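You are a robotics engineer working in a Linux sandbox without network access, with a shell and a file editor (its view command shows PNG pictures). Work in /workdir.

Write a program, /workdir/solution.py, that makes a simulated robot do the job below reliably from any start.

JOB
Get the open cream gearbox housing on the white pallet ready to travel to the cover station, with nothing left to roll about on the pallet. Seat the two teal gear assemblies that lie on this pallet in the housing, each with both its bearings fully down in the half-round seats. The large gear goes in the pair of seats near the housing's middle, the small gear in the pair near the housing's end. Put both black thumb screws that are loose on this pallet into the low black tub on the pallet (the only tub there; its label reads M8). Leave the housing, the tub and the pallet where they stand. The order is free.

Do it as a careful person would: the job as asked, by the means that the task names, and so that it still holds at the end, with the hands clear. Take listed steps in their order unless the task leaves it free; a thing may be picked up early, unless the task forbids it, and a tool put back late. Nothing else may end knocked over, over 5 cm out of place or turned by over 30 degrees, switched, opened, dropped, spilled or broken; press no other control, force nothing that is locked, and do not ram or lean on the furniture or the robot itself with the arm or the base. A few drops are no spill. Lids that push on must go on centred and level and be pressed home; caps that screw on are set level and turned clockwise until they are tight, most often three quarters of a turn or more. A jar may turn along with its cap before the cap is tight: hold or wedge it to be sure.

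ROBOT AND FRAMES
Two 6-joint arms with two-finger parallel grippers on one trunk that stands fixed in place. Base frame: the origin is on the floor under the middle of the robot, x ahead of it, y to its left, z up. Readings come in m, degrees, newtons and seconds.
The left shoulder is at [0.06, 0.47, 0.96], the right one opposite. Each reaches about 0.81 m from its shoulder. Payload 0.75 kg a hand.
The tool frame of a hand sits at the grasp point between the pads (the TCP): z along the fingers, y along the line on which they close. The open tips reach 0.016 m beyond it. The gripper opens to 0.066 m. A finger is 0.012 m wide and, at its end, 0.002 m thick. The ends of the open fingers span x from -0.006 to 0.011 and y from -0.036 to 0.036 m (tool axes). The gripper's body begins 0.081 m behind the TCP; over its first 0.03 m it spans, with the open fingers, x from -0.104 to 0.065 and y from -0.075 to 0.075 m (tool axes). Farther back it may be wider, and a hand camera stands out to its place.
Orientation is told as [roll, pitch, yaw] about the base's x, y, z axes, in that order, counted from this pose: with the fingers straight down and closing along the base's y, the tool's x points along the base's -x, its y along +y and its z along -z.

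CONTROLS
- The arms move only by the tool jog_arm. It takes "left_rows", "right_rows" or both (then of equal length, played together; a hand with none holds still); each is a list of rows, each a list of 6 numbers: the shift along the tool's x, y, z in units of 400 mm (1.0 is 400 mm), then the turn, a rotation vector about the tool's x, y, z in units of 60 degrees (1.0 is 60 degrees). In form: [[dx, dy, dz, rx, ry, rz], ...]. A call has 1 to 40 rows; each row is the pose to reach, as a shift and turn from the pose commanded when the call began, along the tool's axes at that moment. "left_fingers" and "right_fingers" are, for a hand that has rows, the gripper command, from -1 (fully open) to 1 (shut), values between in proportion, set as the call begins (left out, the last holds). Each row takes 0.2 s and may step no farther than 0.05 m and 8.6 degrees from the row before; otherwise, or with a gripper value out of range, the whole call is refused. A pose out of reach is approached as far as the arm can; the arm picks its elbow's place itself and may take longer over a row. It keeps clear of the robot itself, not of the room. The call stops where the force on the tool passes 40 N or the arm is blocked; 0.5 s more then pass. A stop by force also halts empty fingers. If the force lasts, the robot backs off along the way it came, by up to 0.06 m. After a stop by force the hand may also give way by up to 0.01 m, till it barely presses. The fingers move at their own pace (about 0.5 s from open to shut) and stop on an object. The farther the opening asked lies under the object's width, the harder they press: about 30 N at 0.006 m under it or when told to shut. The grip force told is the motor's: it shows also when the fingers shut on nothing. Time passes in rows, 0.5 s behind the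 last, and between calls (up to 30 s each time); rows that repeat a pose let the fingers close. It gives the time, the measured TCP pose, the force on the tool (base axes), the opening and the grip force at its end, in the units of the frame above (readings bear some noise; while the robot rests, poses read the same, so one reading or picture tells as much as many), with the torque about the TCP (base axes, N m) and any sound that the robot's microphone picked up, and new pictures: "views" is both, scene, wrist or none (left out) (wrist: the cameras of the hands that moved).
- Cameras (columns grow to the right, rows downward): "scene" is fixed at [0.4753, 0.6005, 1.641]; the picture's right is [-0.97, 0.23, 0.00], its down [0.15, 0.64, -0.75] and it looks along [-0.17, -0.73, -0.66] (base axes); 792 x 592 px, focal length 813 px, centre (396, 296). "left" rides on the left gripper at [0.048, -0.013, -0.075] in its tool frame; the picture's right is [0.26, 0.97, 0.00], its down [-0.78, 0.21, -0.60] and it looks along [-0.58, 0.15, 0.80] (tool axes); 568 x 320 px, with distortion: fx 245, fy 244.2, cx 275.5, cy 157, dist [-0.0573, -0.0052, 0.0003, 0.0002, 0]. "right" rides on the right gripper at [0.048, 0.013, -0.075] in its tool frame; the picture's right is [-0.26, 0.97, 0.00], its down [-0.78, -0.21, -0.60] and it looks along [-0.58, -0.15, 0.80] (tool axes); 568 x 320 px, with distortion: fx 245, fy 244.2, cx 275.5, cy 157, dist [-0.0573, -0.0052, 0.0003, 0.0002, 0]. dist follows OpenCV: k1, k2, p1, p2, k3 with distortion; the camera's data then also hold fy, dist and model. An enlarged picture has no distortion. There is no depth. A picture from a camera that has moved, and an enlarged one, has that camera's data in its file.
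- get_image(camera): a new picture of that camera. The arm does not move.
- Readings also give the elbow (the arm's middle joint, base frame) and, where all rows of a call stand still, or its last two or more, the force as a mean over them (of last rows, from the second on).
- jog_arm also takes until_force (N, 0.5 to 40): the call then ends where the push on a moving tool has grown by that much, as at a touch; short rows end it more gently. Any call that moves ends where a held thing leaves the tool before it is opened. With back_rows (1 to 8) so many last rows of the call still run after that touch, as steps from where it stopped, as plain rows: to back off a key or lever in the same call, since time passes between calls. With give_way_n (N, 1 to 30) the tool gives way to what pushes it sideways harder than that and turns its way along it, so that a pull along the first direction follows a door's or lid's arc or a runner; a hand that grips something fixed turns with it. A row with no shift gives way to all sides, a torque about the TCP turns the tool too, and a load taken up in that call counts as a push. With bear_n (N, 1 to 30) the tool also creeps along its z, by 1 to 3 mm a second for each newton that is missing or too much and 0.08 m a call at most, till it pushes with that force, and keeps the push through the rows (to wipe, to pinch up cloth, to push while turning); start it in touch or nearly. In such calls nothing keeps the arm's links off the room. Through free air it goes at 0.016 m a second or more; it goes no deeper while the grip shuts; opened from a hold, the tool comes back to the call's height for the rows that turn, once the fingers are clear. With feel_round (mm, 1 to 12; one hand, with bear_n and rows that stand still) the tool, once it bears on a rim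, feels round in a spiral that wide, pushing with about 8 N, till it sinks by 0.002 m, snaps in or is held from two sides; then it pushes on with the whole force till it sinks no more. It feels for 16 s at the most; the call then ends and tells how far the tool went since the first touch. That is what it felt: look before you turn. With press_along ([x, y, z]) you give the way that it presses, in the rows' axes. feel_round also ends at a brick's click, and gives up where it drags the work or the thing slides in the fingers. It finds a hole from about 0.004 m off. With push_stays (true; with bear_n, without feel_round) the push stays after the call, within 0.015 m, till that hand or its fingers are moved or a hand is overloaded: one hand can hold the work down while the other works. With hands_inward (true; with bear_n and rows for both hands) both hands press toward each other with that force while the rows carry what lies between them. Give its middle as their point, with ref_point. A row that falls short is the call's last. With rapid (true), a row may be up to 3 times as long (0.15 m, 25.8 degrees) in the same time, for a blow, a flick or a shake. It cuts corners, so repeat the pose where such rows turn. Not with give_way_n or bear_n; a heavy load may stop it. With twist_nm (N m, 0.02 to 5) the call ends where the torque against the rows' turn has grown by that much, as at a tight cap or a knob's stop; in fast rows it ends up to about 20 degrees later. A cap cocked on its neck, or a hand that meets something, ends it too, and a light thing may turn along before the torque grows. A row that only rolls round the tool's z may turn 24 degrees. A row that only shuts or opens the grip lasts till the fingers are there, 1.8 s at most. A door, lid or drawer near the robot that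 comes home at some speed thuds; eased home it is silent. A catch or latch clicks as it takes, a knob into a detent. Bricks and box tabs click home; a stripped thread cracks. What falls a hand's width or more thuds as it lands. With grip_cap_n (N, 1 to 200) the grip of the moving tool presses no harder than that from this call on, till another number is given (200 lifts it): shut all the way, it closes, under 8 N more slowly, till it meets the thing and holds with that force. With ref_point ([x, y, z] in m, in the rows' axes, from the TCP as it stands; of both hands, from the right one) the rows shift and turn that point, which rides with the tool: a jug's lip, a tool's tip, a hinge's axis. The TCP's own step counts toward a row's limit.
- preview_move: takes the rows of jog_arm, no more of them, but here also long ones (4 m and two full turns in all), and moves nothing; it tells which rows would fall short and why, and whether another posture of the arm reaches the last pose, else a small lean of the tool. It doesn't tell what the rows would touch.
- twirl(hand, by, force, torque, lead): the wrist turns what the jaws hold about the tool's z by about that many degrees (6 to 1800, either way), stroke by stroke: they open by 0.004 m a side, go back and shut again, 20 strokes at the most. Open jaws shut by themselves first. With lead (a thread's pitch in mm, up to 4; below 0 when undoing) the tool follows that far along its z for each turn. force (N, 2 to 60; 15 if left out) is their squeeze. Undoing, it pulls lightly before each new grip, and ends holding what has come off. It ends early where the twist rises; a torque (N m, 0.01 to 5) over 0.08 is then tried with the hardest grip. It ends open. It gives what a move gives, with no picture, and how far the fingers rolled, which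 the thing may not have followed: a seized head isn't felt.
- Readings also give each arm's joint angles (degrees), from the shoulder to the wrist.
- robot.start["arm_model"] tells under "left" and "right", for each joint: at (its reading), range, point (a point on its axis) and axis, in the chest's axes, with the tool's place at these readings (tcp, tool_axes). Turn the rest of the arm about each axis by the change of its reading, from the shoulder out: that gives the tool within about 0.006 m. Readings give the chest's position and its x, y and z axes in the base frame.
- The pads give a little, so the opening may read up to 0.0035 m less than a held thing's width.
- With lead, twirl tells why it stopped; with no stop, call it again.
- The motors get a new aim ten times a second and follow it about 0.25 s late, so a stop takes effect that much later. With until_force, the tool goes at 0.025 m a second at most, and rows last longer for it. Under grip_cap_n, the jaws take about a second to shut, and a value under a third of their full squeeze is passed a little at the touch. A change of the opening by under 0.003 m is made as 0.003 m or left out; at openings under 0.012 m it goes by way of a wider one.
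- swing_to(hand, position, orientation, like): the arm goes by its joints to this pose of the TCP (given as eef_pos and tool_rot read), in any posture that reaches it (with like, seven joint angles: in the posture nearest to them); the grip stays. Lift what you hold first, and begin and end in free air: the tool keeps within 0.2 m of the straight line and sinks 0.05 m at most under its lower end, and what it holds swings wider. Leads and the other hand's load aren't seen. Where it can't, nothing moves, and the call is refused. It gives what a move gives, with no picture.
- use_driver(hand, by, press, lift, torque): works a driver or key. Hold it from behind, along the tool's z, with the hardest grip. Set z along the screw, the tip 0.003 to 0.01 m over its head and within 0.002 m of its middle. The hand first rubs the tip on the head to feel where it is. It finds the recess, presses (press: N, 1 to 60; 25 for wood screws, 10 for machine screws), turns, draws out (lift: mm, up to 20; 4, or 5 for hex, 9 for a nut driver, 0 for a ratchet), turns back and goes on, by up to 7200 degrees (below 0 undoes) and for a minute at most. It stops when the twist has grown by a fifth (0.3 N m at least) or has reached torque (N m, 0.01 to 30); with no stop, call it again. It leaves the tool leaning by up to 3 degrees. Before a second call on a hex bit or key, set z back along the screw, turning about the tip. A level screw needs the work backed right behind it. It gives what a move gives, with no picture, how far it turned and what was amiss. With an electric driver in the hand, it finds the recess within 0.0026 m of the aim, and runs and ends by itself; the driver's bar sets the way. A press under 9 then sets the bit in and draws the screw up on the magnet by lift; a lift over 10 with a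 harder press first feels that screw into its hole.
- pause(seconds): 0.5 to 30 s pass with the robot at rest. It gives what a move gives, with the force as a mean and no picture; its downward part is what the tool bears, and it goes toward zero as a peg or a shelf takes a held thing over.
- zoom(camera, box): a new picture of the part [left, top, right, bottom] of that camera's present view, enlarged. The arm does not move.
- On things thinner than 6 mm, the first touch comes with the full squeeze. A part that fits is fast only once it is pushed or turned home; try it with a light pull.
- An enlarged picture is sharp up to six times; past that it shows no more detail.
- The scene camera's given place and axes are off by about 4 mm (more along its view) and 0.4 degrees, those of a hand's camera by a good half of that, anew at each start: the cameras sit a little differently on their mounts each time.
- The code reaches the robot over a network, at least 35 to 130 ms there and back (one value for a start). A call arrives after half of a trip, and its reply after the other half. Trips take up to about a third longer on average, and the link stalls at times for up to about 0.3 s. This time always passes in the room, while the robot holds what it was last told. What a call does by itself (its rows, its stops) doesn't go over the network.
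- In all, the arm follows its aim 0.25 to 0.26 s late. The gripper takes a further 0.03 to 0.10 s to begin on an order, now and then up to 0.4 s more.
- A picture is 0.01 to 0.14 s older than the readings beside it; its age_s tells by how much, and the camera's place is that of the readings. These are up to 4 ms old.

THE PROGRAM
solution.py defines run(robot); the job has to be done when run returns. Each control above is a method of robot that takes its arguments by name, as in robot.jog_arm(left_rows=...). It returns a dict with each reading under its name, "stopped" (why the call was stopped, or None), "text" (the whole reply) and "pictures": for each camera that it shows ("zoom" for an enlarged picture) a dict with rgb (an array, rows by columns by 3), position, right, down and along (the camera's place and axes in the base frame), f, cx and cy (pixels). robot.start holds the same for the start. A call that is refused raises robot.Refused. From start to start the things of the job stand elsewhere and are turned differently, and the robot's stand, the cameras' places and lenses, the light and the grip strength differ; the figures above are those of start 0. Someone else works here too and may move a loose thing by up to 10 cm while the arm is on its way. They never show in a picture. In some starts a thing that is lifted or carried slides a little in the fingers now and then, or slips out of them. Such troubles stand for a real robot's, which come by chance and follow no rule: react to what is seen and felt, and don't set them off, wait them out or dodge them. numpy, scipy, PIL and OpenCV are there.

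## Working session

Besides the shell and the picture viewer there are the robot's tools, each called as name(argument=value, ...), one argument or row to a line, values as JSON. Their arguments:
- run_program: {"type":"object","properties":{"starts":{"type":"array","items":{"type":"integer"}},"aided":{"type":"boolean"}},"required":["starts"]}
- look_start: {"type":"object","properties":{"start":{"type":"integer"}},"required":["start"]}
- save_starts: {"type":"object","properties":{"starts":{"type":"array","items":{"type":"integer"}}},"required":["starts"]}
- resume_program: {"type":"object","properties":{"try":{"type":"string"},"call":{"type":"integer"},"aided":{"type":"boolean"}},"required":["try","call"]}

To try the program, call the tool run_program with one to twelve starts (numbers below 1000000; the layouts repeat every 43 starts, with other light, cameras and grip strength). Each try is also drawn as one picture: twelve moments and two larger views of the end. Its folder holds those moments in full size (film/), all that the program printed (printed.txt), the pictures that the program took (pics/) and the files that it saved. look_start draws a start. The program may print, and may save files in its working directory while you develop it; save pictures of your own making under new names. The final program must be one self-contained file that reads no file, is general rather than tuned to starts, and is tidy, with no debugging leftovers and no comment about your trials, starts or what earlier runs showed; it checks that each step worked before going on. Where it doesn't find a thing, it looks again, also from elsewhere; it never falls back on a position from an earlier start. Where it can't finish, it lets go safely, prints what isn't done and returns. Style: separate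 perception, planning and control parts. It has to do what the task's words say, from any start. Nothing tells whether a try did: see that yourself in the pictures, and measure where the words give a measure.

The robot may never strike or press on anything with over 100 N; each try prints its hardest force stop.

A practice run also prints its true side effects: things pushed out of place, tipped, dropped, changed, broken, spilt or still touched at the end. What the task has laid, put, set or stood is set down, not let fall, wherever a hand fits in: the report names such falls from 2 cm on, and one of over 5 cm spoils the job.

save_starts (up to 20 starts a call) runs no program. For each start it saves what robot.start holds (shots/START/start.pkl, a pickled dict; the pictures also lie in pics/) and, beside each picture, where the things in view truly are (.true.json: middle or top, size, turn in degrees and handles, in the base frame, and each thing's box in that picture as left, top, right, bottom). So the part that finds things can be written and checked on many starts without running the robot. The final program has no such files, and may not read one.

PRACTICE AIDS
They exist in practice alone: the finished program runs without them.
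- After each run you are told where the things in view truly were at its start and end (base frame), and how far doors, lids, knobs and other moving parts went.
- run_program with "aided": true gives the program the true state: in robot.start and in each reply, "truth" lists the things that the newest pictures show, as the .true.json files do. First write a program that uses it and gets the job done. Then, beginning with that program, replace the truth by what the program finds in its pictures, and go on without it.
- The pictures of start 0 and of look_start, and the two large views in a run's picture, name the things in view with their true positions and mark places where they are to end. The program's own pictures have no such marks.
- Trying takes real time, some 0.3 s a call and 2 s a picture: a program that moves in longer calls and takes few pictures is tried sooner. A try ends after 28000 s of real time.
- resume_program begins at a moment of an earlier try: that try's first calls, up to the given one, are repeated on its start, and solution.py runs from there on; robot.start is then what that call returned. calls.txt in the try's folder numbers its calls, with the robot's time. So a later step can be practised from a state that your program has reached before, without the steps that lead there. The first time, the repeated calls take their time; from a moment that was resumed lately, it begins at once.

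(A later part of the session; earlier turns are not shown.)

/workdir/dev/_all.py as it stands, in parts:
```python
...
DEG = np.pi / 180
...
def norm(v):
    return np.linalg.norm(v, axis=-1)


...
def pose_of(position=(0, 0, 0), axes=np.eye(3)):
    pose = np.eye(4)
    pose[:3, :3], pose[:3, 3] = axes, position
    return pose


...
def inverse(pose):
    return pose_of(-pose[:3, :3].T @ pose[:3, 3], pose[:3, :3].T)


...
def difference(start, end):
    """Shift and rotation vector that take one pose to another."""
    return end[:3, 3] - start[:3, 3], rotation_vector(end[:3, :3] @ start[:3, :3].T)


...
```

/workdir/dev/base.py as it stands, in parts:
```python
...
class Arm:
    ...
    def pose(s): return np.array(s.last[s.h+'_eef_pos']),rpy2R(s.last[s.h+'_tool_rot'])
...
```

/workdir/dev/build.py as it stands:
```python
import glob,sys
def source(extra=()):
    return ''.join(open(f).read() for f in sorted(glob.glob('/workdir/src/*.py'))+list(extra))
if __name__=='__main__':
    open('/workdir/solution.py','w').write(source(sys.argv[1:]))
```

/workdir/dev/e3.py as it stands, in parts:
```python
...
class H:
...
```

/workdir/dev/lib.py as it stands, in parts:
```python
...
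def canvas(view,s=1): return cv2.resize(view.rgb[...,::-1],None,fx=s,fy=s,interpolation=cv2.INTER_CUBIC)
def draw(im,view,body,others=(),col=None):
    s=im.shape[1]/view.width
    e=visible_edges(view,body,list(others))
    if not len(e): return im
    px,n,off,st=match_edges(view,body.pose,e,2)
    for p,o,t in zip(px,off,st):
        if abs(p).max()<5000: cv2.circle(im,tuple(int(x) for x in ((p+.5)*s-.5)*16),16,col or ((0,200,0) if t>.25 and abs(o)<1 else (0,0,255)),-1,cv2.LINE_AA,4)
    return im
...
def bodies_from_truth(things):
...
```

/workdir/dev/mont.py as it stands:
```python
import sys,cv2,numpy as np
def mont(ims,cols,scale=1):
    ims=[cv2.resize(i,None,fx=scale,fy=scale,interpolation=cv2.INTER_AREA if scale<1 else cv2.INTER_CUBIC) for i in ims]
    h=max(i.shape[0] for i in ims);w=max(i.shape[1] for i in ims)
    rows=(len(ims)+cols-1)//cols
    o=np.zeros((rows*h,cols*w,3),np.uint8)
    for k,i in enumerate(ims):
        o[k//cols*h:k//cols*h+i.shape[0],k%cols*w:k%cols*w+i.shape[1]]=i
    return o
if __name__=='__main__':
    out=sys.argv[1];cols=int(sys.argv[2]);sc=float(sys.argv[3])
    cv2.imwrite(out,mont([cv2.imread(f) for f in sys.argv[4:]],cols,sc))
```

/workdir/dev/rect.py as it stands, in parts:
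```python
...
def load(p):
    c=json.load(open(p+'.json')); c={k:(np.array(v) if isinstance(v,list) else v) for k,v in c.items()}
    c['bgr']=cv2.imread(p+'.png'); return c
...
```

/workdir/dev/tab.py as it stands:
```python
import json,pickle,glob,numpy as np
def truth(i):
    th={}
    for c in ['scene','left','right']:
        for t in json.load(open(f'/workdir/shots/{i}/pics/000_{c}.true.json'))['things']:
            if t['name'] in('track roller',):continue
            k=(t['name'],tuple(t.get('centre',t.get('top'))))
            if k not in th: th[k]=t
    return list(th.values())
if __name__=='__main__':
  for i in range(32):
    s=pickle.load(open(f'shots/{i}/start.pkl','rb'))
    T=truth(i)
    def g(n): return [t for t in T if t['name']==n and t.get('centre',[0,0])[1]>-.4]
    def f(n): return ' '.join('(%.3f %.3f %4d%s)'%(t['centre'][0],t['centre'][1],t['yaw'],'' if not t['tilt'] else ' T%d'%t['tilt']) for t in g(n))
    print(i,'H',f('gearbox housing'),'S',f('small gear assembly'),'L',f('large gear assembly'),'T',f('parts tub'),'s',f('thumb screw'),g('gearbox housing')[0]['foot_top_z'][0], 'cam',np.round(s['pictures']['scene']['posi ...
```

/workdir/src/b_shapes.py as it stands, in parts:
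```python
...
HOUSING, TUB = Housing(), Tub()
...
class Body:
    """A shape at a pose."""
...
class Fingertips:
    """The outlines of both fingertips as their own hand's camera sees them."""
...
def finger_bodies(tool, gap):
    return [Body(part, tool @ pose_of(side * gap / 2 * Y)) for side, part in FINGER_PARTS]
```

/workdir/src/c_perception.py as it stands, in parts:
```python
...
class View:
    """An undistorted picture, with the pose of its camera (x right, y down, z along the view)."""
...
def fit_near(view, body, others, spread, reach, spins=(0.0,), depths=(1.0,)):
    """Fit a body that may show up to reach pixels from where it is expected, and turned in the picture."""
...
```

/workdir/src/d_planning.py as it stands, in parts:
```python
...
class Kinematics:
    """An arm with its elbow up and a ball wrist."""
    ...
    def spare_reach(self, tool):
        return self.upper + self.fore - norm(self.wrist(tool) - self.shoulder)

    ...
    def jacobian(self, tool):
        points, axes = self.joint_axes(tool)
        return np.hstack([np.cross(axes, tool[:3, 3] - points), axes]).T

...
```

```bash
cd /workdir && python dev/tab.py && cat dev/t1.py && python -c "
import pickle
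s=pickle.load(open('shots/0/start.pkl','rb'))
print(s.keys()); print(s['arm_model']['left'])"
```

```text
0 H (0.395 -0.040  180) S (0.423 0.128  180) L (0.573 0.103  180) T (0.580 -0.052  163) s (0.291 0.045 -170) (0.294 -0.100  118) 0.92 cam [0.48 0.6  1.64] 813
1 H (0.395 -0.040  180) S (0.423 0.128  180) L (0.573 0.103  180) T (0.564 -0.025   74) s (0.303 0.092  170) (0.290 -0.120   71) 0.92 cam [1.02 0.48 1.89] 813
2 H (0.495 -0.041  180) S (0.523 0.127  180) L (0.673 0.102  180) T (0.677 -0.064  100) s (0.427 0.107  134) (0.392 -0.149   13) 0.92 cam [0.04 0.72 1.84] 540
3 H (0.497 -0.016 -177) S (0.473 0.177  180) L (0.623 0.152  180) T (0.642 -0.042  -94) s (0.353 0.105 -111) (0.350 -0.074  162) 0.92 cam [1.08 0.73 1.71] 813
4 H (0.395 -0.040  180) S (0.423 0.128  180) L (0.573 0.103  180) T (0.560 -0.101   -4) s (0.301 0.019  160) (0.292 -0.119  -91) 0.92 cam [ 0.43 -0.5   1.73] 813
5 H (0.395 -0.041  180) S (0.423 0.127  180) L (0.573 0.102  180) T (0.554 -0.107   57) s (0.346 0.111  106) (0.291 -0.117 -108) 0.92 cam [0.54 0.45 1.73] 767
6 H (0.445 0.010  180) S (0.473 0.178  180) L (0.623 0.153  180) T (0.611 0.034  177) s (0.346 0.136   66) (0.351 -0.089    3) 0.92 cam [ 0.06 -0.75  1.67] 774
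7 H (0.395 -0.041  180) S (0.423 0.127  180) L (0.573 0.102  180) T (0.557 -0.146  180) s (0.299 0.058  -24) (0.302 -0.108  148) 0.92 cam [0.64 0.53 1.6 ] 754
8 H (0.395 -0.041  180) S (0.423 0.127  180) L (0.573 0.102  180) T (0.575 -0.102  -19) s (0.315 0.095   60) (0.297 -0.099  138) 0.92 cam [ 0.55 -0.42  1.77] 793
9 H (0.395 -0.040  180) S (0.423 0.128  180) L (0.573 0.103  180) T (0.584 0.003    3) s (0.292 0.029   51) (0.301 -0.090   29) 0.92 cam [ 0.83 -0.62  1.94] 813
10 H (0.397 -0.093    1) S (0.423 0.127  180) L (0.573 0.102  180) T (0.577 -0.087   36) s (0.328 0.120  -98) (0.301 -0.049   28) 0.92 cam [0.53 0.57 1.63] 812
11 H (0.434 -0.056    9) S (0.423 0.127  180) L (0.573 0.102  180) T (0.589 -0.087   93) s (0.318 0.017   -7) (0.291 -0.072  -79) 0.92 cam [ 0.57 -0.41  1.75] 771
12 H (0.404 0.030 -176) S (0.423 0.228  180) L (0.573 0.203  180) T (0.574 0.004 -114) s (0.368 0.172  -67) (0.292 0.031  113) 0.92 cam [ 0.01 -0.76  1.65] 799
13 H (0.395 0.010  180) S (0.423 0.178  180) L (0.573 0.153  180) T (0.563 -0.048  144) s (0.299 0.097   29) (0.299 0.012  -63) 0.92 cam [0.35 0.45 1.79] 656
14 H (0.395 -0.040  180) S (0.423 0.128  180) L (0.573 0.103  180) T (0.563 -0.063  170) s (0.316 0.119 -128) (0.302 -0.156 -160) 0.92 cam [ 0.97 -0.16  1.59] 813
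15 H (0.445 0.110  180) S (0.473 0.278  180) L (0.623 0.253  180) T (0.647 0.047 -106) s (0.350 0.220  -75) (0.391 -0.022   34) 0.92 cam [ 0.08 -0.67  1.74] 635
16 H (0.395 -0.040  180) S (0.423 0.128  180) L (0.573 0.103  180) T (0.562 -0.025  -82) s (0.322 0.127  -15) (0.293 -0.122 -111) 0.92 cam [0.54 0.44 1.74] 716
17 H (0.445 0.010  180) S (0.473 0.178  180) L (0.623 0.153  180) T (0.608 -0.058  109) s (0.364 0.180   97) (0.347 -0.058  -89) 0.92 cam [ 0.2  -0.63  1.52] 813
18 H (0.395 0.060  180) S (0.423 0.228  180) L (0.573 0.203  180) T (0.580 0.088 -157) s (0.334 0.214   54) (0.298 -0.054  -54) 0.92 cam [0.69 0.62 2.07] 813
19 H (0.395 -0.041  180) S (0.423 0.127  180) L (0.573 0.102  180) T (0.575 -0.127 -100) s (0.321 0.152 -152) (0.386 -0.172 -131) 0.92 cam [ 0.55 -0.48  1.73] 746
20 H (0.445 0.010  180) S (0.473 0.178  180) L (0.623 0.153  180) T (0.626 -0.008  127) s (0.349 0.042  146) (0.353 -0.041  -55) 0.92 cam [0.64 0.59 1.56] 734
21 H (0.445 0.009  180) S (0.473 0.177  180) L (0.623 0.152  180) T (0.612 0.030 -152) s (0.386 0.197  106) (0.379 -0.122  -16) 0.92 cam [ 0.79 -0.37  1.69] 813
22 H (0.395 -0.041  180) S (0.423 0.127  180) L (0.573 0.102  180) T (0.587 -0.064 -108) s (0.345 0.150   -8) (0.371 -0.173  -94) 0.92 cam [ 0.74 -0.41  1.68] 776
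23 H (0.395 -0.041  180) S (0.423 0.127  180) L (0.573 0.102  180) T (0.551 -0.036  105) s (0.321 0.120 -155) (0.295 -0.147  103) 0.92 cam [0.67 0.55 1.57] 747
24 H (0.395 -0.040  180) S (0.423 0.128  180) L (0.573 0.103  180) T (0.582 -0.053  -55) s (0.339 0.108  109) (0.296 -0.149  127) 0.92 cam [0.74 0.43 1.67] 677
25 H (0.445 0.010  180) S (0.473 0.178  180) L (0.623 0.153  180) T (0.621 -0.040   62) s (0.368 0.201   28) (0.407 -0.122   87) 0.92 cam [ 0.77 -0.37  1.68] 749
26 H (0.445 0.110  180) S (0.473 0.278  180) L (0.623 0.253  180) T (0.622 0.113   48) s (0.365 0.244   -2) (0.352 0.043  140) 0.92 cam [0.35 0.68 2.12] 813
27 H (0.395 -0.041  180) S (0.423 0.127  180) L (0.573 0.102  180) T (0.574 -0.114   72) s (0.302 0.028  -40) (0.295 -0.141  132) 0.92 cam [0.57 0.79 1.89] 813
28 H (0.445 0.010  180) S (0.473 0.178  180) L (0.623 0.153  180) T (0.616 -0.003 -152) s (0.370 0.187  161) (0.356 -0.087    7) 0.92 cam [ 0.51 -0.44  1.74] 797
29 H (0.395 0.010  180) S (0.423 0.178  180) L (0.573 0.153  180) T (0.580 0.034  -16) s (0.298 0.071  -93) (0.298 -0.032  122) 0.92 cam [ 0.04 -0.63  1.77] 680
30 H (0.419 0.024  175) S (0.473 0.177  180) L (0.623 0.152  180) T (0.593 -0.092   -3) s (0.392 0.168   -9) (0.386 -0.125  103) 0.92 cam [1.07 0.75 2.3 ] 813
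31 H (0.395 -0.040  180) S (0.423 0.128  180) L (0.573 0.103  180) T (0.562 -0.029  134) s (0.306 0.136    9) (0.295 -0.090 -119) 0.92 cam [0.64 0.82 1.87] 813
from lib import *
from scipy.optimize import least_squares
D=[];cams={}
for s in (4,1,10):
  T,log=pickle.load(open(f'runs/005_start{s}/log.pkl','rb'))
  for l in log:
    if l['tag']=='scene': continue
    v=View(l['pic']); tool=pose_of(l['pose'][0],l['pose'][1]); v.pose=inverse(tool)@v.pose
    D.append((v,l['gap'],cams.setdefault((s,l['hand']),len(cams))))
print(D[0][0].pose*[1,1,1,1000],D[0][0].centre,np.std([d[0].pose for d in D[:10]],axis=0)*1000)
def edges(p,gap):
    w,st,so,sb,si,g0,th=p; parts=[]
    for sd in(-1,1):
        def P(x,y,z): return np.array([x,sd*(gap*500+g0+y),z])*MM
        n=40
        def le(a,b,inw,k): 
            sh=(np.arange(k)[:,None]+.5)/k; return Edges.make(a+sh*(b-a),unit(b-a),inw,0,-1)
        parts+= [le(P(4+w+st*2,th+so*2,14),P(4+w+st*n,th+so*n,16-n),-X,20), le(P(4-w+1,0,16),P(4+w-1,0,16),sd*Y-Z,10), le(P(4-w-sb*2,si*2,14),P(4-w-sb*n,si*n,16-n),sd*Y,20)]
    return Edges.join(parts)
x=np.r_[5.5,.2,.385,.375,.087,0,2,np.zeros(3*len(cams))]; x0=x.copy()
for reach in (14,10,6,4,3,2,2):
    M=[]
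    for v,gap,c in D:
        px,n,off,st=match_edges(v,pose_of(x[7+3*c:10+3*c]*MM),edges(x[:7],gap),reach); M.append((px+n*off[:,None],n,(st>.6)*1.))
    def res(x):
        r=[np.sum((v.project(edges(x[:7],gap).point+x[7+3*c:10+3*c]*MM)-m[0])*m[1],1)*m[2] for (v,gap,c),m in zip(D,M)]
        return np.concatenate(r+[x[7:]/1.,(x[:7]-x0[:7])/np.array([.5,.02,.02,.02,.002,.5,.3])])
    o=least_squares(res,x,loss='cauchy',f_scale=reach/4,max_nfev=8); x=o.x
    print(reach,np.round(x[:7],3).tolist(),np.median(np.abs(o.fun[o.fun!=0])))
print(cams,x[7:].reshape(-1,3))
dict_keys(['stopped', 'text', 'time_s', 'left_eef_pos', 'left_tool_rot', 'left_ft_force', 'left_torque', 'left_finger_gap', 'left_gripper_force', 'left_joint angles', 'left_elbow', 'right_eef_pos', 'right_tool_rot', 'right_ft_force', 'right_torque', 'right_finger_gap', 'right_gripper_force', 'right_joint angles', 'right_elbow', 'chest position', 'chest axes', 'pictures', 'arm_model'])
{'at': [59.49, 9.57, 0.0, 58.14, -0.05, 112.92, 59.38], 'range': [[-175.0, 175.0], [-104.0, 70.0], [0.0, 0.0], [2.0, 178.0], [-175.0, 175.0], [-105.0, 126.0], [-175.0, 175.0]], 'point': [[0.06, 0.47, -0.048], [0.06, 0.47, 0.0], [0.06, 0.47, 0.0], [0.1151, 0.3764, 0.2859], [0.2091, 0.217, 0.3618], [0.256, 0.1373, 0.3997], [0.2555, 0.1383, 0.295]], 'axis': [[0.0, 0.0, -1.0], [0.8616, 0.5077, 0.0], [0.0, 0.0, 0.0], [0.8616, 0.5077, 0.0], [-0.4697, 0.7971, -0.3794], [0.8614, 0.5079, 0.0008], [0.0048, -0.0097, 0.9999]], 'slides': [False, False, False, False, False, False, False], 'tcp': [0.2552, 0.1392, 0.2], 'tool_axes': [[-1.0, 0.0007, 0.0041], [0.0008, 1.0, 0.0097], [-0.004, 0.0097, -0.9999]]}
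```

View /workdir/start0/pics/000_scene.png

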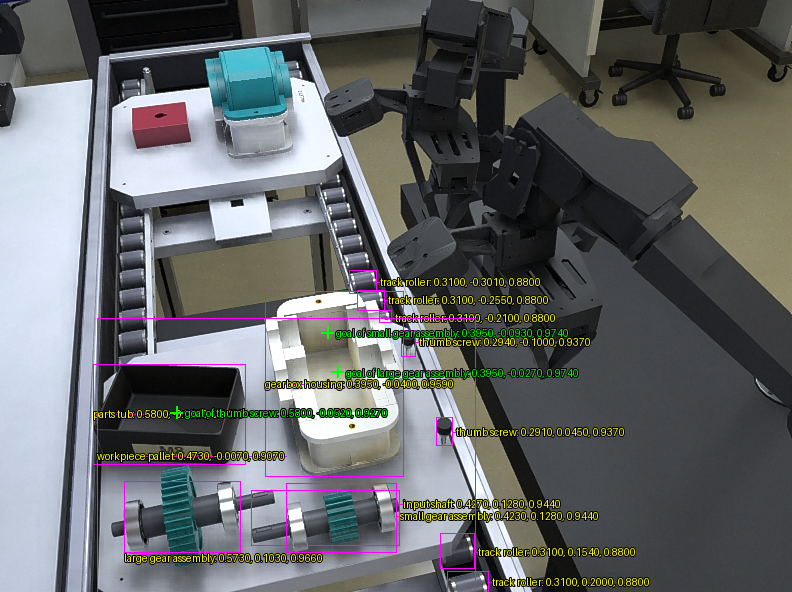

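```bash
cd /workdir && cat > dev/t2.py <<'EOF'
from lib import *
def tool_of(r,h): return pose_of(r[h+'_eef_pos'],Rotation.from_euler('xyz',r[h+'_tool_rot'],degrees=True).as_matrix()@np.diag([-1.,1,-1]))
start,log=pickle.load(open('runs/006_start1/log.pkl','rb'))
K=Kinematics(start['arm_model']['left'],np.array(start['chest position']))
print(K.shoulder,K.upper,K.fore,K.hand)
prev=None
for k,(T,r,p) in enumerate(log):
    R=tool_of(r,'left'); J=K.jacobian(R)
    d,w=difference(R,T); e=np.linalg.solve(J,np.r_[d,w])/DEG
    q=np.array(r['left_joint angles'])[[0,1,3,4,5,6]]
    if prev is not None:
        dq=np.linalg.solve(J,np.concatenate(difference(prev[0],R)))/DEG
        da=np.linalg.solve(J,np.concatenate(difference(prev[2],T)))/DEG
        if k<36: print(k,'lag',e,'dq',dq,'da',da, 'mm',(d*1000).round(1))
    prev=R,q,T
print(q, K.spare_reach(R))
EOF
python dev/t2.py
```

```text
[0.06 0.47 0.96] 0.3058074721127657 0.30006902539249203 0.19971925295273865
1 lag [-0.48  0.58 -0.41  0.38 -0.39 -0.38] dq [-0.48  0.42 -1.23  0.78  0.86 -1.03] da [-0.37  0.09 -0.32  0.34  0.48 -0.58] mm [-0.6 -4.2 -3. ]
2 lag [-0.43  0.44 -0.02  0.11 -0.44 -0.06] dq [-0.07  0.05 -0.09 -0.04 -0.24  0.03] da [-0.02 -0.09  0.31 -0.32 -0.28  0.35] mm [-1.5 -3.6 -3.8]
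3 lag [-0.07  0.78 -0.65 -0.01 -0.15  0.04] dq [ 0.83  1.72 -2.72 -0.37  1.94  0.15] da [ 1.19  2.07 -3.36 -0.49  2.24  0.25] mm [ 2.  -2.8 -3.1]
4 lag [-0.37  0.71 -0.72  0.27  0.09 -0.24] dq [ 0.01  0.08 -0.17  0.02  0.08 -0.05] da [-0.29  0.02 -0.24  0.31  0.31 -0.32] mm [-0.5 -3.7 -2.8]
5 lag [-0.27  0.68 -0.65  0.11  0.06 -0.11] dq [-0.02  0.03 -0.09  0.05  0.01  0.01] da [ 0.08  0.   -0.02 -0.12 -0.01  0.13] mm [-0.1 -3.3 -2.6]
6 lag [-0.45  0.47 -0.25  0.43 -1.03 -0.32] dq [ 0.01  0.02 -0.87 -0.06  0.07 -0.44] da [-0.17 -0.19 -0.47  0.26 -1.03 -0.64] mm [ 1.1 -4.6 -2.3]
7 lag [-0.25  0.04 -0.53  0.74  0.06 -0.77] dq [-0.02 -0.   -0.09  0.08  0.02 -0.17] da [ 0.19 -0.43 -0.38  0.39  1.1  -0.63] mm [ 0.2 -1.   1.9]
8 lag [-0.21 -0.09 -0.48  0.07  0.1  -0.08] dq [-0.14  0.09 -0.18  0.88  0.23 -1.06] da [-0.11 -0.05 -0.12  0.21  0.26 -0.37] mm [-1.2 -1.7  3.9]
9 lag [-0.21 -0.44 -0.18 -0.01 -0.1  -0.05] dq [-0.21  0.2   3.91 -2.22 -3.67  3.16] da [-0.21 -0.11  4.14 -2.3  -3.84  3.19] mm [-1.6 -1.3  5.7]
10 lag [-0.29 -1.08 -0.02  0.2  -0.31 -0.12] dq [-0.1  -0.04  1.11 -0.05 -0.92  0.01] da [-0.17 -0.67  1.24  0.14 -1.11 -0.07] mm [-2.2 -0.7 11. ]
11 lag [-0.21 -1.31 -0.17  0.34  0.1  -0.6 ] dq [-0.26 -0.01  0.34  0.08 -0.33  0.06] da [-0.18 -0.23  0.18  0.22  0.08 -0.42] mm [-2.4  0.5 13.5]
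12 lag [-0.19 -1.43 -0.39  0.34  0.51 -0.21] dq [-1.16 -1.34  0.01  2.94  0.93 -3.43] da [-1.13 -1.53 -0.08  2.9   1.24 -3.02] mm [-3.1  1.1 15.7]
13 lag [-0.1  -1.23 -0.25 -0.23  0.29 -0.02] dq [-0.19 -0.06  0.11  0.24  0.15 -0.32] da [-0.09  0.15  0.25 -0.34 -0.07 -0.12] mm [-2.8  0.3 13.9]
14 lag [-0.01 -0.96 -0.57 -0.28  0.2   0.03] dq [-0.01 -0.03 -0.29 -0.    0.38 -0.22] da [ 0.08  0.23 -0.6  -0.06  0.28 -0.16] mm [-1.1 -0.4 13.6]
15 lag [ 0.14 -0.86 -0.5  -0.06  0.37 -0.13] dq [ 1.5   0.1  -0.33 -2.84  1.79  3.21] da [ 1.63  0.18 -0.24 -2.56  1.95  3.08] mm [-0.   1.3 11.5]
16 lag [-0.05 -1.37 -0.16  0.13 -0.27 -0.04] dq [ 0.03 -0.14  0.19 -0.13  0.77  0.09] da [-0.16 -0.64  0.54  0.07  0.13  0.18] mm [-0.7  0.8 14.6]
17 lag [-0.23 -1.6   0.24  0.3  -0.55 -0.25] dq [-0.01  0.06 -0.23 -0.01  0.05  0.  ] da [-0.19 -0.17  0.17  0.16 -0.23 -0.21] mm [-2.1  0.7 14.2]
18 lag [ 0.08 -0.42  0.47 -0.2  -0.64  0.38] dq [ 0.43 -0.03  0.13 -1.29 -1.97  1.8 ] da [ 0.75  1.13  0.36 -1.78 -2.02  2.41] mm [0.8 0.5 2.1]
19 lag [-0.04 -0.63 -0.03  0.41 -0.2  -0.29] dq [ 0.28 -0.01  0.22 -0.06 -0.18  0.12] da [ 0.16 -0.22 -0.27  0.55  0.25 -0.55] mm [0.2 0.9 6. ]
20 lag [-0.16 -0.75  0.25  0.44 -0.31 -0.39] dq [ 0.  0. -0.  0.  0.  0.] da [-0.12 -0.12  0.28  0.04 -0.11 -0.09] mm [-1.1  0.7  5.3]
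21 lag [-0.2  -0.37 -0.12  0.14 -0.25 -0.06] dq [-1.24  0.   -0.04  0.98 -0.31 -1.35] da [-1.26  0.37 -0.4   0.66 -0.27 -1.  ] mm [-0.9 -1.1  4.6]
22 lag [ 0.05 -0.3  -0.64  0.08  0.01 -0.23] dq [ 0.31 -0.04 -0.11 -0.1   0.82  0.13] da [ 0.56  0.04 -0.63 -0.15  1.08 -0.05] mm [ 1.4 -0.4  7.2]
23 lag [ 0.16 -0.38 -0.37 -0.3  -0.17  0.01] dq [ 0.03  0.03 -0.14  0.02  0.11 -0.04] da [ 0.14 -0.05  0.13 -0.36 -0.07  0.21] mm [ 1.5 -0.2  7. ]
24 lag [-0.12  0.8  -0.9   0.28  0.32 -0.07] dq [-0.01  0.23 -2.65  1.3   1.63 -0.51] da [-0.29  1.37 -3.11  1.88  2.1  -0.57] mm [ 1.3 -2.3 -2.7]
25 lag [-0.14  0.57  0.19 -0.21 -0.38  0.26] dq [-0.01  0.09 -0.15  0.11  0.1   0.36] da [-0.04 -0.14  0.94 -0.39 -0.6   0.7 ] mm [-0.1 -2.3 -6.1]
26 lag [-0.17  0.22 -0.05 -0.14 -0.24  0.25] dq [-0.1   0.    0.83 -0.11 -0.34  0.15] da [-0.13 -0.37  0.62 -0.03 -0.2   0.14] mm [-0.6 -2.  -1.3]
27 lag [ 0.06 -1.18 -0.21  0.3  -0.13 -0.17] dq [ 0.05  0.22  4.47 -0.9  -4.46  0.09] da [ 0.29 -1.19  4.34 -0.49 -4.36 -0.31] mm [ 0.7  1.4 12.8]
28 lag [ 0.17 -1.34 -0.37  0.14  0.09 -0.16] dq [-0.01 -0.01  0.06  0.66  0.34 -0.73] da [ 0.09 -0.17 -0.11  0.5   0.54 -0.71] mm [ 0.9  1.8 15.5]
29 lag [ 0.08 -0.82 -1.09  0.25  0.31 -0.24] dq [ 0.03 -0.04 -0.03  0.01  0.08 -0.01] da [-0.06  0.48 -0.75  0.12  0.3  -0.1 ] mm [ 1.7 -0.2 14.8]
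30 lag [-0.32 -0.77 -1.18  0.29  0.24 -0.38] dq [ 0.01  0.09 -2.17  0.43  1.53 -0.1 ] da [-0.39  0.06 -2.14  0.51  1.41 -0.24] mm [-1.2 -2.5 14.9]
31 lag [-0.34  0.05 -0.92  0.13 -0.05 -0.14] dq [-0.38 -0.12 -0.7   0.01 -0.04 -0.66] da [-0.4   0.66 -0.38 -0.18 -0.34 -0.41] mm [-0.5 -3.7  5.8]
32 lag [-0.27  0.56 -1.04  0.23  0.2  -0.16] dq [-0.05 -0.03 -0.6   0.06  0.02 -0.14] da [ 0.01  0.47 -0.7   0.16  0.28 -0.15] mm [ 0.2 -3.5  1. ]
33 lag [-0.16  0.82 -0.69 -0.2  -0.12  0.18] dq [-0.06  0.12 -1.81 -0.27  2.13 -0.27] da [ 0.05  0.36 -1.43 -0.7   1.79  0.07] mm [ 0.9 -3.8 -2.8]
34 lag [-0.28  0.56 -0.86  0.26  0.04 -0.2 ] dq [-0.33 -0.02 -0.13  0.19  0.11 -0.48] da [-0.45 -0.28 -0.3   0.66  0.28 -0.86] mm [ 0.3 -3.4 -0.1]
35 lag [-0.21  0.79 -1.22  0.14  0.35 -0.17] dq [ 0.03  0.02 -0.14 -0.    0.15 -0.11] da [ 0.1   0.25 -0.5  -0.13  0.46 -0.09] mm [ 0.7 -3.6 -0.2]
[ 45.4  23.3  67.2  31.8  62.6 127.1] 0.07096248571903563
```

```bash
cd /workdir && cat > dev/t3.py <<'EOF'
from lib import *
def tool_of(r,h): return pose_of(r[h+'_eef_pos'],Rotation.from_euler('xyz',r[h+'_tool_rot'],degrees=True).as_matrix()@np.diag([-1.,1,-1]))
start,log=pickle.load(open('runs/006_start1/log.pkl','rb'))
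K=Kinematics(start['arm_model']['left'],np.array(start['chest position']))
B=bodies_from_truth(start['truth']); H=B['housing']
ims=[]
for k,(T,r,p) in enumerate(log[:40]):
    R=tool_of(r,'left'); v=View(p); J=K.jacobian(R)
    mount=inverse(R)@v.pose
    if k==0: m0=mount
    oth=finger_bodies(R,r['left_finger_gap'])
    f=fit_near(v,H,oth,[.02]*3+[.1]*3,40,(-.06,0,.06),(1,))
    true=H.pose@inverse(f.pose)@v.pose@inverse(m0)
    d,w=difference(R,true); dd,ww=difference(R,T); e=np.linalg.solve(J,np.r_[dd,ww])/DEG
    print(k,'%.2f %d'%(f.share,f.count),'true-read',(d*1000).round(1),(w/DEG).round(2),'joint',np.linalg.solve(J,np.r_[d,w])/DEG,'mount',(difference(m0,mount)[0]*1000).round(1),'lag',e[:3])
    if k in(0,20): ims.append(draw(canvas(v,1.5),v,Body(HOUSING,f.pose),oth))
cv2.imwrite('dev/m1.png',np.hstack(ims))
EOF
python dev/t3.py
```

```text
0 0.93 291 true-read [ 0.1 -0.1  1.7] [1.83 2.15 2.45] joint [-0.43  0.74 -2.31  2.4   2.11 -5.47] mount [0. 0. 0.] lag [-0.59  0.89 -1.28]
1 0.92 290 true-read [ 0.4 -0.2  1.9] [1.89 2.19 2.49] joint [-0.41  0.86 -2.56  2.38  2.33 -5.54] mount [-0.1 -0.2  0.2] lag [-0.48  0.58 -0.41]
2 0.92 286 true-read [ 0.6 -0.3  1.4] [1.69 1.95 2.53] joint [-0.42  0.71 -2.14  2.29  1.8  -5.25] mount [-0.1 -0.4  0.3] lag [-0.43  0.44 -0.02]
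3 0.88 257 true-read [0.3 0.  2. ] [1.81 2.11 2.48] joint [-0.39  0.78 -2.41  2.24  2.16 -5.35] mount [ 0.2 -0.1 -0.1] lag [-0.07  0.78 -0.65]
4 0.87 254 true-read [0.1 0.  2. ] [1.72 2.03 2.49] joint [-0.4   0.68 -2.23  2.19  1.97 -5.24] mount [ 0.3  0.  -0.1] lag [-0.37  0.71 -0.72]
5 0.88 254 true-read [0.2 0.1 2. ] [1.71 2.13 2.5 ] joint [-0.37  0.73 -2.28  2.11  2.06 -5.26] mount [ 0.2  0.  -0.2] lag [-0.27  0.68 -0.65]
6 0.87 263 true-read [ 0.2 -0.   1.8] [1.69 1.97 2.56] joint [-0.43  0.66 -2.15  2.25  1.82 -5.25] mount [ 0.1 -0.2 -0.1] lag [-0.45  0.47 -0.25]
7 0.88 263 true-read [-0.1  0.3  1.4] [1.62 1.92 2.55] joint [-0.42  0.5  -1.79  2.16  1.59 -5.07] mount [-0.1 -0.2  0. ] lag [-0.25  0.04 -0.53]
8 0.86 255 true-read [-0.6  0.7  1.5] [1.53 1.75 2.6 ] joint [-0.46  0.25 -1.36  2.13  1.31 -4.9 ] mount [-0.2  0.3  0.1] lag [-0.21 -0.09 -0.48]
9 0.90 226 true-read [ 0.4 -0.5  2. ] [2.08 2.48 2.3 ] joint [-0.38  1.09 -3.06  2.56  2.84 -5.88] mount [-0.1 -0.  -0.2] lag [-0.21 -0.44 -0.18]
10 0.90 222 true-read [-0.  -0.7  1.5] [2.   2.36 2.29] joint [-0.43  0.96 -2.73  2.55  2.53 -5.75] mount [0.1 0.1 0.5] lag [-0.29 -1.08 -0.02]
11 0.93 228 true-read [-0.  -0.3  2.1] [1.92 2.24 2.32] joint [-0.42  0.8  -2.53  2.53  2.38 -5.66] mount [ 0.3  0.4 -0.3] lag [-0.21 -1.31 -0.17]
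12 0.89 246 true-read [ 0.5 -0.2  2.1] [2.11 2.22 2.41] joint [-0.41  1.03 -2.95  2.65  2.84 -5.75] mount [ 0.2 -0.  -0.2] lag [-0.19 -1.43 -0.39]
13 0.93 254 true-read [ 0.4 -0.2  2. ] [1.93 2.19 2.47] joint [-0.39  0.94 -2.71  2.43  2.58 -5.58] mount [ 0.  -0.1  0.1] lag [-0.1  -1.23 -0.25]
14 0.96 268 true-read [ 0.5 -0.2  1.9] [1.88 2.1  2.47] joint [-0.4   0.89 -2.59  2.39  2.43 -5.47] mount [-0.1 -0.1 -0.1] lag [-0.01 -0.96 -0.57]
15 0.91 265 true-read [0.1 0.  1.6] [1.89 2.03 2.45] joint [-0.42  0.67 -2.17  2.34  1.98 -5.37] mount [-0.1 -0.1 -0.2] lag [ 0.14 -0.86 -0.5 ]
16 0.91 269 true-read [ 0.3 -0.5  1.8] [2.06 2.17 2.41] joint [-0.43  0.92 -2.64  2.4   2.36 -5.59] mount [ 0.5 -0.1  0. ] lag [-0.05 -1.37 -0.16]
17 0.91 267 true-read [ 0.3 -0.1  1.5] [2.04 2.09 2.43] joint [-0.42  0.82 -2.43  2.4   2.2  -5.48] mount [-0.   0.1  0.1] lag [-0.23 -1.6   0.24]
18 0.80 230 true-read [ 0.1 -0.6  1.3] [1.93 2.2  2.33] joint [-0.45  0.82 -2.39  2.46  2.1  -5.55] mount [-0.5 -0.2  0.4] lag [ 0.08 -0.42  0.47]
19 0.92 263 true-read [-0.2 -0.2  1.7] [1.84 2.27 2.24] joint [-0.39  0.75 -2.32  2.3   2.18 -5.41] mount [ 0.1 -0.1 -0.2] lag [-0.04 -0.63 -0.03]
20 0.92 262 true-read [-0.1 -0.1  1.7] [1.85 2.3  2.23] joint [-0.37  0.76 -2.35  2.28  2.24 -5.4 ] mount [ 0.1 -0.1 -0.2] lag [-0.16 -0.75  0.25]
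21 0.94 270 true-read [ 0.1 -0.1  1.6] [1.93 2.26 2.25] joint [-0.37  0.84 -2.49  2.36  2.37 -5.45] mount [-0.2 -0.2  0. ] lag [-0.2  -0.37 -0.12]
22 0.87 255 true-read [ 0.4 -0.2  1.8] [2.06 2.27 2.32] joint [-0.39  0.94 -2.73  2.5   2.51 -5.65] mount [ 0.2 -0.5 -0.2] lag [ 0.05 -0.3  -0.64]
23 0.94 274 true-read [ 0.3 -0.4  1.9] [2.05 2.23 2.35] joint [-0.42  0.92 -2.7   2.52  2.43 -5.67] mount [ 0.2  0.  -0. ] lag [ 0.16 -0.38 -0.37]
24 0.92 286 true-read [0.4 0.1 1.5] [2.   2.09 2.5 ] joint [-0.42  0.83 -2.47  2.48  2.24 -5.51] mount [-0.1 -0.2  0. ] lag [-0.12  0.8  -0.9 ]
25 0.91 281 true-read [-0.  -0.   1.5] [1.86 2.07 2.52] joint [-0.45  0.71 -2.24  2.36  2.03 -5.42] mount [-0.1 -0.2  0. ] lag [-0.14  0.57  0.19]
26 0.92 275 true-read [ 0.1 -0.3  1.6] [2.   2.18 2.5 ] joint [-0.46  0.88 -2.56  2.45  2.31 -5.62] mount [0.1 0.1 0.4] lag [-0.17  0.22 -0.05]
27 0.95 224 true-read [ 0.1 -0.3  1.6] [1.9  2.31 2.31] joint [-0.38  0.83 -2.46  2.45  2.37 -5.61] mount [-0.2 -0.3  0.1] lag [ 0.06 -1.18 -0.21]
28 0.94 219 true-read [ 0.1 -0.3  1.9] [1.97 2.2  2.27] joint [-0.41  0.84 -2.56  2.54  2.49 -5.59] mount [-0.2 -0.2  0. ] lag [ 0.17 -1.34 -0.37]
29 0.94 218 true-read [ 0.2 -0.6  2. ] [2.04 2.28 2.27] joint [-0.42  0.95 -2.77  2.6   2.66 -5.73] mount [ 0.2 -0.1 -0.3] lag [ 0.08 -0.82 -1.09]
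30 0.95 243 true-read [ 0.3 -0.4  2.5] [2.01 2.41 2.34] joint [-0.38  1.01 -2.97  2.48  2.84 -5.78] mount [ 0.2  0.3 -0.6] lag [-0.32 -0.77 -1.18]
31 0.90 258 true-read [ 0.3 -0.3  2. ] [1.9  2.17 2.35] joint [-0.41  0.87 -2.61  2.48  2.43 -5.54] mount [ 0.3 -0.1 -0.1] lag [-0.34  0.05 -0.92]
32 0.90 256 true-read [ 0.4 -0.2  1.9] [1.84 2.17 2.36] joint [-0.39  0.86 -2.56  2.43  2.37 -5.48] mount [-0.  -0.4  0.1] lag [-0.27  0.56 -1.04]
33 0.93 277 true-read [0.2 0.  1.6] [1.85 2.07 2.53] joint [-0.43  0.71 -2.25  2.39  2.03 -5.45] mount [-0. -0. -0.] lag [-0.16  0.82 -0.69]
34 0.91 272 true-read [0.1 0.4 1.6] [1.62 2.04 2.46] joint [-0.35  0.57 -1.92  2.06  1.82 -5.06] mount [ 0.  -0.3 -0.2] lag [-0.28  0.56 -0.86]
35 0.94 285 true-read [ 0.2 -0.2  1.9] [1.86 2.04 2.5 ] joint [-0.45  0.77 -2.4   2.4   2.12 -5.46] mount [ 0.2 -0.1 -0. ] lag [-0.21  0.79 -1.22]
36 0.75 198 true-read [ 1.1 -0.4  1.6] [2.02 2.67 2.29] joint [-0.27  1.31 -3.29  2.25  3.   -5.72] mount [-0.1 -0.2  0.2] lag [-0.02  0.77 -0.42]
37 0.86 244 true-read [-0.3  0.1  1.3] [1.59 2.12 2.31] joint [-0.36  0.59 -1.89  2.01  1.78 -5.  ] mount [ 0.2 -0.1  0.2] lag [ 0.01  0.71 -0.39]
38 0.86 243 true-read [-0.2  0.   1.2] [1.62 2.16 2.35] joint [-0.37  0.61 -1.94  2.04  1.81 -5.07] mount [ 0.1 -0.   0.2] lag [-0.01  0.2   0.21]
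39 0.90 230 true-read [-0.  -0.2  1.6] [1.92 2.19 2.33] joint [-0.4   0.84 -2.51  2.42  2.35 -5.52] mount [-0.3 -0.   0.1] lag [-0.05 -0.92  0.93]
```

View /workdir/dev/m1.png

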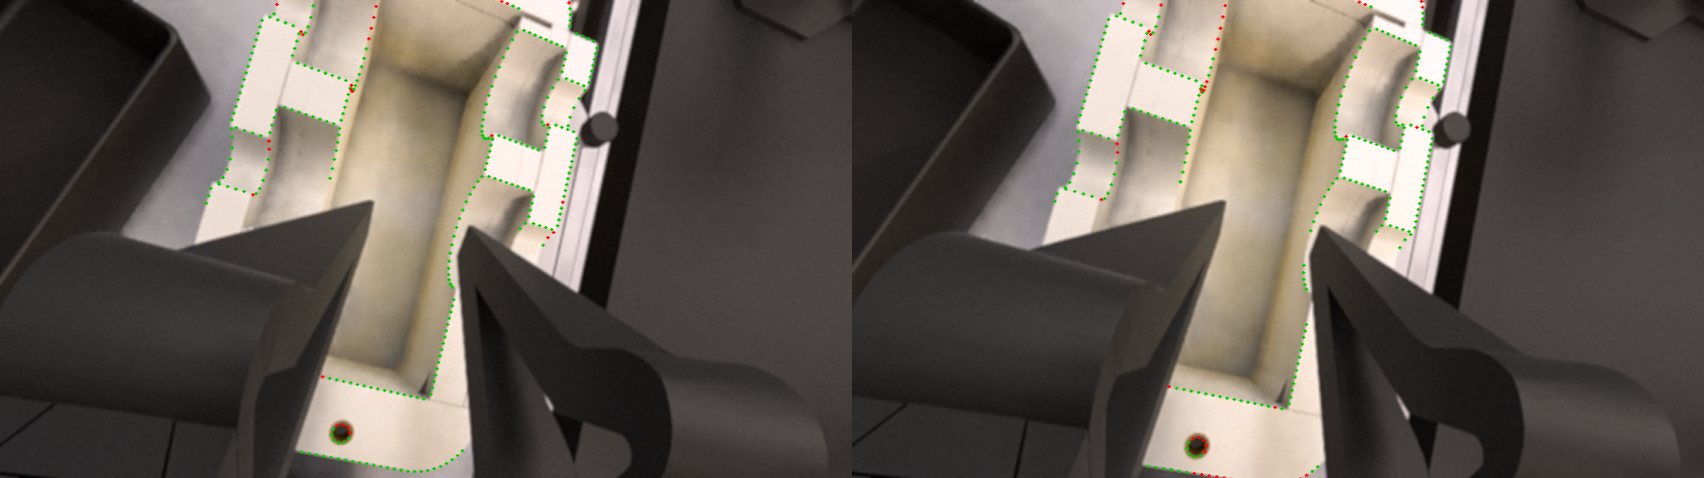

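```bash
cd /workdir
cat > dev/t4.py <<'EOF'
from lib import *
for s in (4,1,10):
  T,log=pickle.load(open(f'runs/005_start{s}/log.pkl','rb'))
  B=bodies_from_truth(list(T.values()) if isinstance(T,dict) else T)
  st=pickle.load(open(f'shots/{s}/start.pkl','rb'))
  for l in log:
    if l['tag']=='scene': continue
    h=l['hand']; K=Kinematics(st['arm_model'][h],np.array(st['chest position']))
    v=View(l['pic']); R=pose_of(*l['pose'][:2]); oth=finger_bodies(R,l['gap'])
    best=None
    for n in('housing','large','small'):
        f=fit_near(v,B[n],oth,[.02]*3+[.1]*3,50,(-.06,0,.06),(.95,1,1.05))
        if n=='housing' and f.share>.7 and f.count>80: best=f
    tips=fit_near(v,Body(Fingertips(l['gap']),R),[],[.003]*3+[.004]*3,14)
    if best:
        true=B['housing'].pose@inverse(best.pose)@tips.pose
        d,w=difference(R,true)
        print(s,h,l['tag'],'r=%.2f'%norm((R[:3,3]-K.shoulder)[:2]),(d*1000).round(1),(w/DEG).round(1),np.linalg.solve(K.jacobian(R),np.r_[d,w])/DEG,'tips %.2f'%tips.share,(inverse(R)@tips.pose)[:3,3]*1000)
    else: print(s,h,l['tag'],'tips %.2f'%tips.share,(inverse(R)@tips.pose)[:3,3]*1000)
EOF
python dev/t4.py
```

```text
Traceback (most recent call last):
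  File "/workdir/dev/t4.py", line 4, in <module>
    B=bodies_from_truth(list(T.values()) if isinstance(T,dict) else T)
  File "/workdir/dev/lib.py", line 23, in bodies_from_truth
    n=t['name']
      ~^^^^^^^^
TypeError: list indices must be integers or slices, not str
```

```bash
cd /workdir && sed -i 's/B=bodies_from_truth(list(T.values()) if isinstance(T,dict) else T)/B=bodies_from_truth(sum(T.values(),[]))/' dev/t4.py && python dev/t4.py
```

```text
4 left over r=0.45 [-2.2 -0.1  0.7] [-2.1  1.3  0.3] [ 0.72 -3.55  6.45 -2.69 -3.97 -1.17] tips 0.96 [ 1.71  0.6  -2.28]
4 left small tips 0.80 [ 2.44  0.27 -2.52]
4 left small tips 0.90 [ 2.37  0.28 -2.62]
4 left small tips 0.89 [ 1.8   0.89 -2.68]
4 left small tips 0.80 [ 1.89  0.02 -2.51]
4 left large r=0.55 [0.9 1.4 4.4] [-2.9  0.9  1.8] [ 0.87 -0.84  2.01 -2.94 -1.33 -0.13] tips 0.79 [ 2.1   0.14 -2.5 ]
4 left large r=0.58 [1.  3.7 5.7] [-2.7  1.   2. ] [ 0.96 -1.29  2.54 -2.83 -1.51 -0.02] tips 0.86 [ 2.    0.57 -2.39]
4 left large r=0.59 [1.6 3.8 6.6] [-2.7  1.   2.1] [ 0.95 -1.17  2.16 -2.85 -1.29 -0.1 ] tips 0.78 [ 2.29  0.67 -2.53]
4 left large r=0.54 [1.9 1.6 4.5] [-2.9  0.9  1.6] [ 0.96 -0.52  1.44 -2.97 -1.07 -0.12] tips 0.82 [ 2.31  0.43 -2.47]
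4 left seatL r=0.57 [-1.3  2.2  5.5] [-2.5  1.9  1.5] [ 0.78 -1.6   2.57 -2.78 -1.89 -0.49] tips 0.97 [ 2.14  0.59 -2.85]
4 left seatL r=0.57 [0.  1.8 5.4] [-2.4  2.1  1.8] [ 0.82 -1.11  1.75 -2.91 -1.33 -0.57] tips 0.96 [ 2.25  0.57 -2.87]
4 left seatS r=0.63 [0.8 2.  5.9] [-2.1  2.4  1.6] [ 0.73 -1.08  1.74 -2.73 -1.26 -0.75] tips 0.93 [ 2.11  0.39 -2.65]
4 left seatS r=0.63 [1.4 1.9 5.5] [-2.3  2.4  1.8] [ 0.77 -1.    1.73 -3.08 -1.35 -0.47] tips 0.93 [ 2.03  0.62 -2.72]
4 left seatL r=0.57 [-1.2  1.8  5.2] [-2.7  1.9  1.5] [ 0.78 -1.59  2.65 -2.87 -2.06 -0.4 ] tips 0.96 [ 1.86  0.46 -2.5 ]
4 right over r=0.43 [ 0.6  8.1 -1. ] [-0.4 -2.6 -2.7] [ 1.65  0.72 -0.98 -2.7  -0.99  3.  ] tips 0.97 [-4.07  1.38  2.81]
4 right seatS r=0.50 [-0.6  5.5 -1.8] [-1.1 -2.2 -2.2] [ 1.75 -0.52  0.9  -3.14 -2.18  2.95] tips 0.94 [-2.95  0.54  2.32]
4 right seatS r=0.50 [-1.4  5.4 -2.6] [-1.5 -2.4 -1.9] [ 1.93 -0.39  0.74 -3.43 -2.08  3.39] tips 0.95 [-2.75  0.41  1.83]
4 right seatL r=0.54 [-3.1  5.4 -3.4] [-1.3 -2.3 -1.7] [ 1.95 -0.72  1.23 -3.62 -2.84  2.9 ] tips 0.99 [-3.9   0.36  3.43]
4 right over r=0.42 [ 0.8  7.9 -0.6] [-0.5 -2.9 -2. ] [ 1.79  0.61 -0.76 -2.79 -1.07  3.15] tips 0.99 [-4.09  1.37  2.18]
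1 left over r=0.45 [0.4 0.5 6.6] [ 1.1 -0.7  5.8] [ -0.48   5.19 -11.2    1.52   6.55  -5.35] tips 0.66 [-1.76 -1.88 -3.11]
1 left small tips 0.73 [-4.16  1.09  3.9 ]
1 left small tips 0.87 [-4.18  0.94  4.4 ]
1 left small tips 0.93 [-3.89  0.84  4.21]
1 left small tips 0.69 [-4.25  0.96  4.13]
1 left large r=0.55 [ -3.2 -10.9 -12.4] [2.9 4.6 1. ] [-1.85  2.1  -2.59  2.7   1.77 -5.97] tips 0.88 [-4.35  0.87  4.51]
1 left large r=0.58 [-2.8 -4.5 -8.8] [2.1 4.  1.5] [-0.95  1.08 -1.33  2.15  1.14 -5.17] tips 0.82 [-4.24  0.34  5.07]
1 left large r=0.60 [-5.  -4.7 -8.3] [2.2 3.5 1.6] [-1.04  0.34 -0.17  2.2   0.44 -4.79] tips 0.93 [-4.22  1.22  4.78]
1 left large r=0.54 [ -2.9  -6.4 -11.9] [2.  4.1 1.5] [-1.2   1.09 -0.52  1.84  0.69 -4.58] tips 0.85 [-4.55  1.07  4.9 ]
1 left seatL r=0.57 [-0.3  1.4 -4.9] [1.5 2.  3.1] [-0.41  0.07  0.15  1.73  0.34 -4.39] tips 0.96 [-4.28  0.92  4.79]
1 left seatL r=0.57 [-0.9  0.5 -4.3] [1.7 2.1 2.6] [-0.48  0.46 -0.68  1.93  0.96 -4.63] tips 0.96 [-4.2   0.9   4.35]
1 left seatS r=0.63 [-1.1 -0.  -4. ] [1.8 2.5 2.5] [-0.41  0.8  -1.49  1.9   1.61 -5.  ] tips 0.94 [-4.04  1.27  4.17]
1 left seatS r=0.63 [-2.  -0.5 -4.6] [1.8 2.3 2.2] [-0.52  0.69 -1.19  2.13  1.38 -4.93] tips 0.97 [-4.58  1.32  4.72]
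1 left seatL r=0.57 [-0.5  1.7 -4.7] [1.5 2.  3. ] [-0.39  0.    0.24  1.67  0.32 -4.33] tips 0.96 [-4.36  0.92  4.24]
1 right over r=0.43 [ 3.5  5.5 -7.9] [0.7 0.2 1.5] [-0.19  0.23  1.36  0.63 -2.01 -1.37] tips 0.66 [-0.73  4.3   5.87]
1 right seatS r=0.50 [-0.9  1.3  1.4] [ 0.6 -0.9  1.6] [ 0.11 -0.43  0.51  0.19 -0.71 -1.71] tips 0.92 [ 1.1   0.85 -3.51]
1 right seatS r=0.50 [-1.1  1.3 -0.5] [ 0.6 -1.1  1.6] [ 0.19 -0.59  1.13  0.11 -1.38 -1.85] tips 0.96 [ 1.19  0.82 -1.89]
1 right seatL r=0.54 [-0.4  1.6 -0.3] [ 0.5 -1.4  1.2] [ 0.18 -0.27  0.67  0.17 -1.08 -1.9 ] tips 0.98 [ 0.61  0.99 -1.46]
1 right over r=0.42 [ 0.6  3.3 -1.7] [0.6 0.3 1.6] [-0.08  0.37 -0.2   0.57 -0.48 -1.59] tips 0.80 [ 1.53  2.25 -0.5 ]
10 left over r=0.44 [ 1.5 -8.6 -1.7] [ 0.4 -2.   0.3] [-1.29  3.07 -5.23  2.41  1.46 -0.15] tips 0.93 [-0.53  0.3  -1.21]
10 left small tips 0.75 [ 0.76 -0.68 -0.98]
10 left small tips 0.89 [ 0.54 -0.41 -0.84]
10 left small tips 0.89 [ 0.82 -0.78 -0.74]
10 left small tips 0.77 [ 1.14 -0.69 -1.16]
10 left large tips 0.79 [ 1.27 -1.03 -0.67]
10 left large tips 0.77 [ 0.65 -0.92 -0.63]
10 left large tips 0.80 [ 0.86 -1.26 -0.79]
10 left large tips 0.80 [ 0.77 -1.07 -0.71]
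10 left seatL r=0.63 [-1.3 -8.1 -3.9] [ 0.6 -3.   0.5] [-1.56 -0.39  1.32  3.33 -2.36  0.43] tips 0.96 [ 0.79 -0.49 -1.3 ]
10 left seatL r=0.64 [-1.2 -7.7 -4.2] [ 0.9 -3.2 -0.1] [-1.47  0.57 -0.59  3.28 -1.43 -0.  ] tips 0.97 [ 1.21 -0.92 -1.17]
10 left seatS r=0.58 [-1.7 -6.9 -5.4] [ 1.2 -3.2 -0.4] [-1.58  0.23  0.14  3.11 -2.11 -0.  ] tips 0.96 [ 1.38 -0.78 -0.44]
10 left seatS r=0.59 [-2.5 -6.2 -5.5] [ 1.7 -3.2 -0.6] [-1.64  0.31 -0.26  3.68 -1.62 -0.56] tips 0.98 [ 0.5  -0.35 -1.25]
10 left seatL r=0.63 [-1.5 -8.1 -4.1] [ 0.6 -3.   0.5] [-1.58 -1.01  2.58  3.29 -3.    0.69] tips 0.96 [ 0.65 -0.36 -1.25]
10 right over r=0.39 [ 2.3 -6.7 -0.1] [-0.1  3.5  1.2] [-2.22  1.16 -1.62  2.82  2.88 -2.35] tips 0.92 [-4.6   0.89 -0.35]
10 right seatS r=0.54 [ 0.5 -8.6 -0.8] [0.2 2.6 1.6] [-1.7   0.19 -0.11  2.87  2.12 -2.05] tips 0.93 [-2.87  0.64  0.51]
10 right seatS r=0.54 [ 1.1 -8.  -0.7] [0.4 2.8 1.1] [-1.76  0.33 -0.3   2.93  2.21 -2.07] tips 0.97 [-2.99  0.57  0.51]
10 right seatL r=0.48 [ 1.1 -5.   1. ] [1.3 2.4 1.2] [-1.84  0.73 -0.68  3.07  2.69 -2.3 ] tips 0.97 [-3.41  0.45  0.48]
10 right over r=0.38 [ 0.9 -7.4  0.2] [-0.   3.7  0.7] [-2.33  0.62 -0.85  2.94  2.58 -2.54] tips 0.96 [-3.92 -0.07 -0.4 ]
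```

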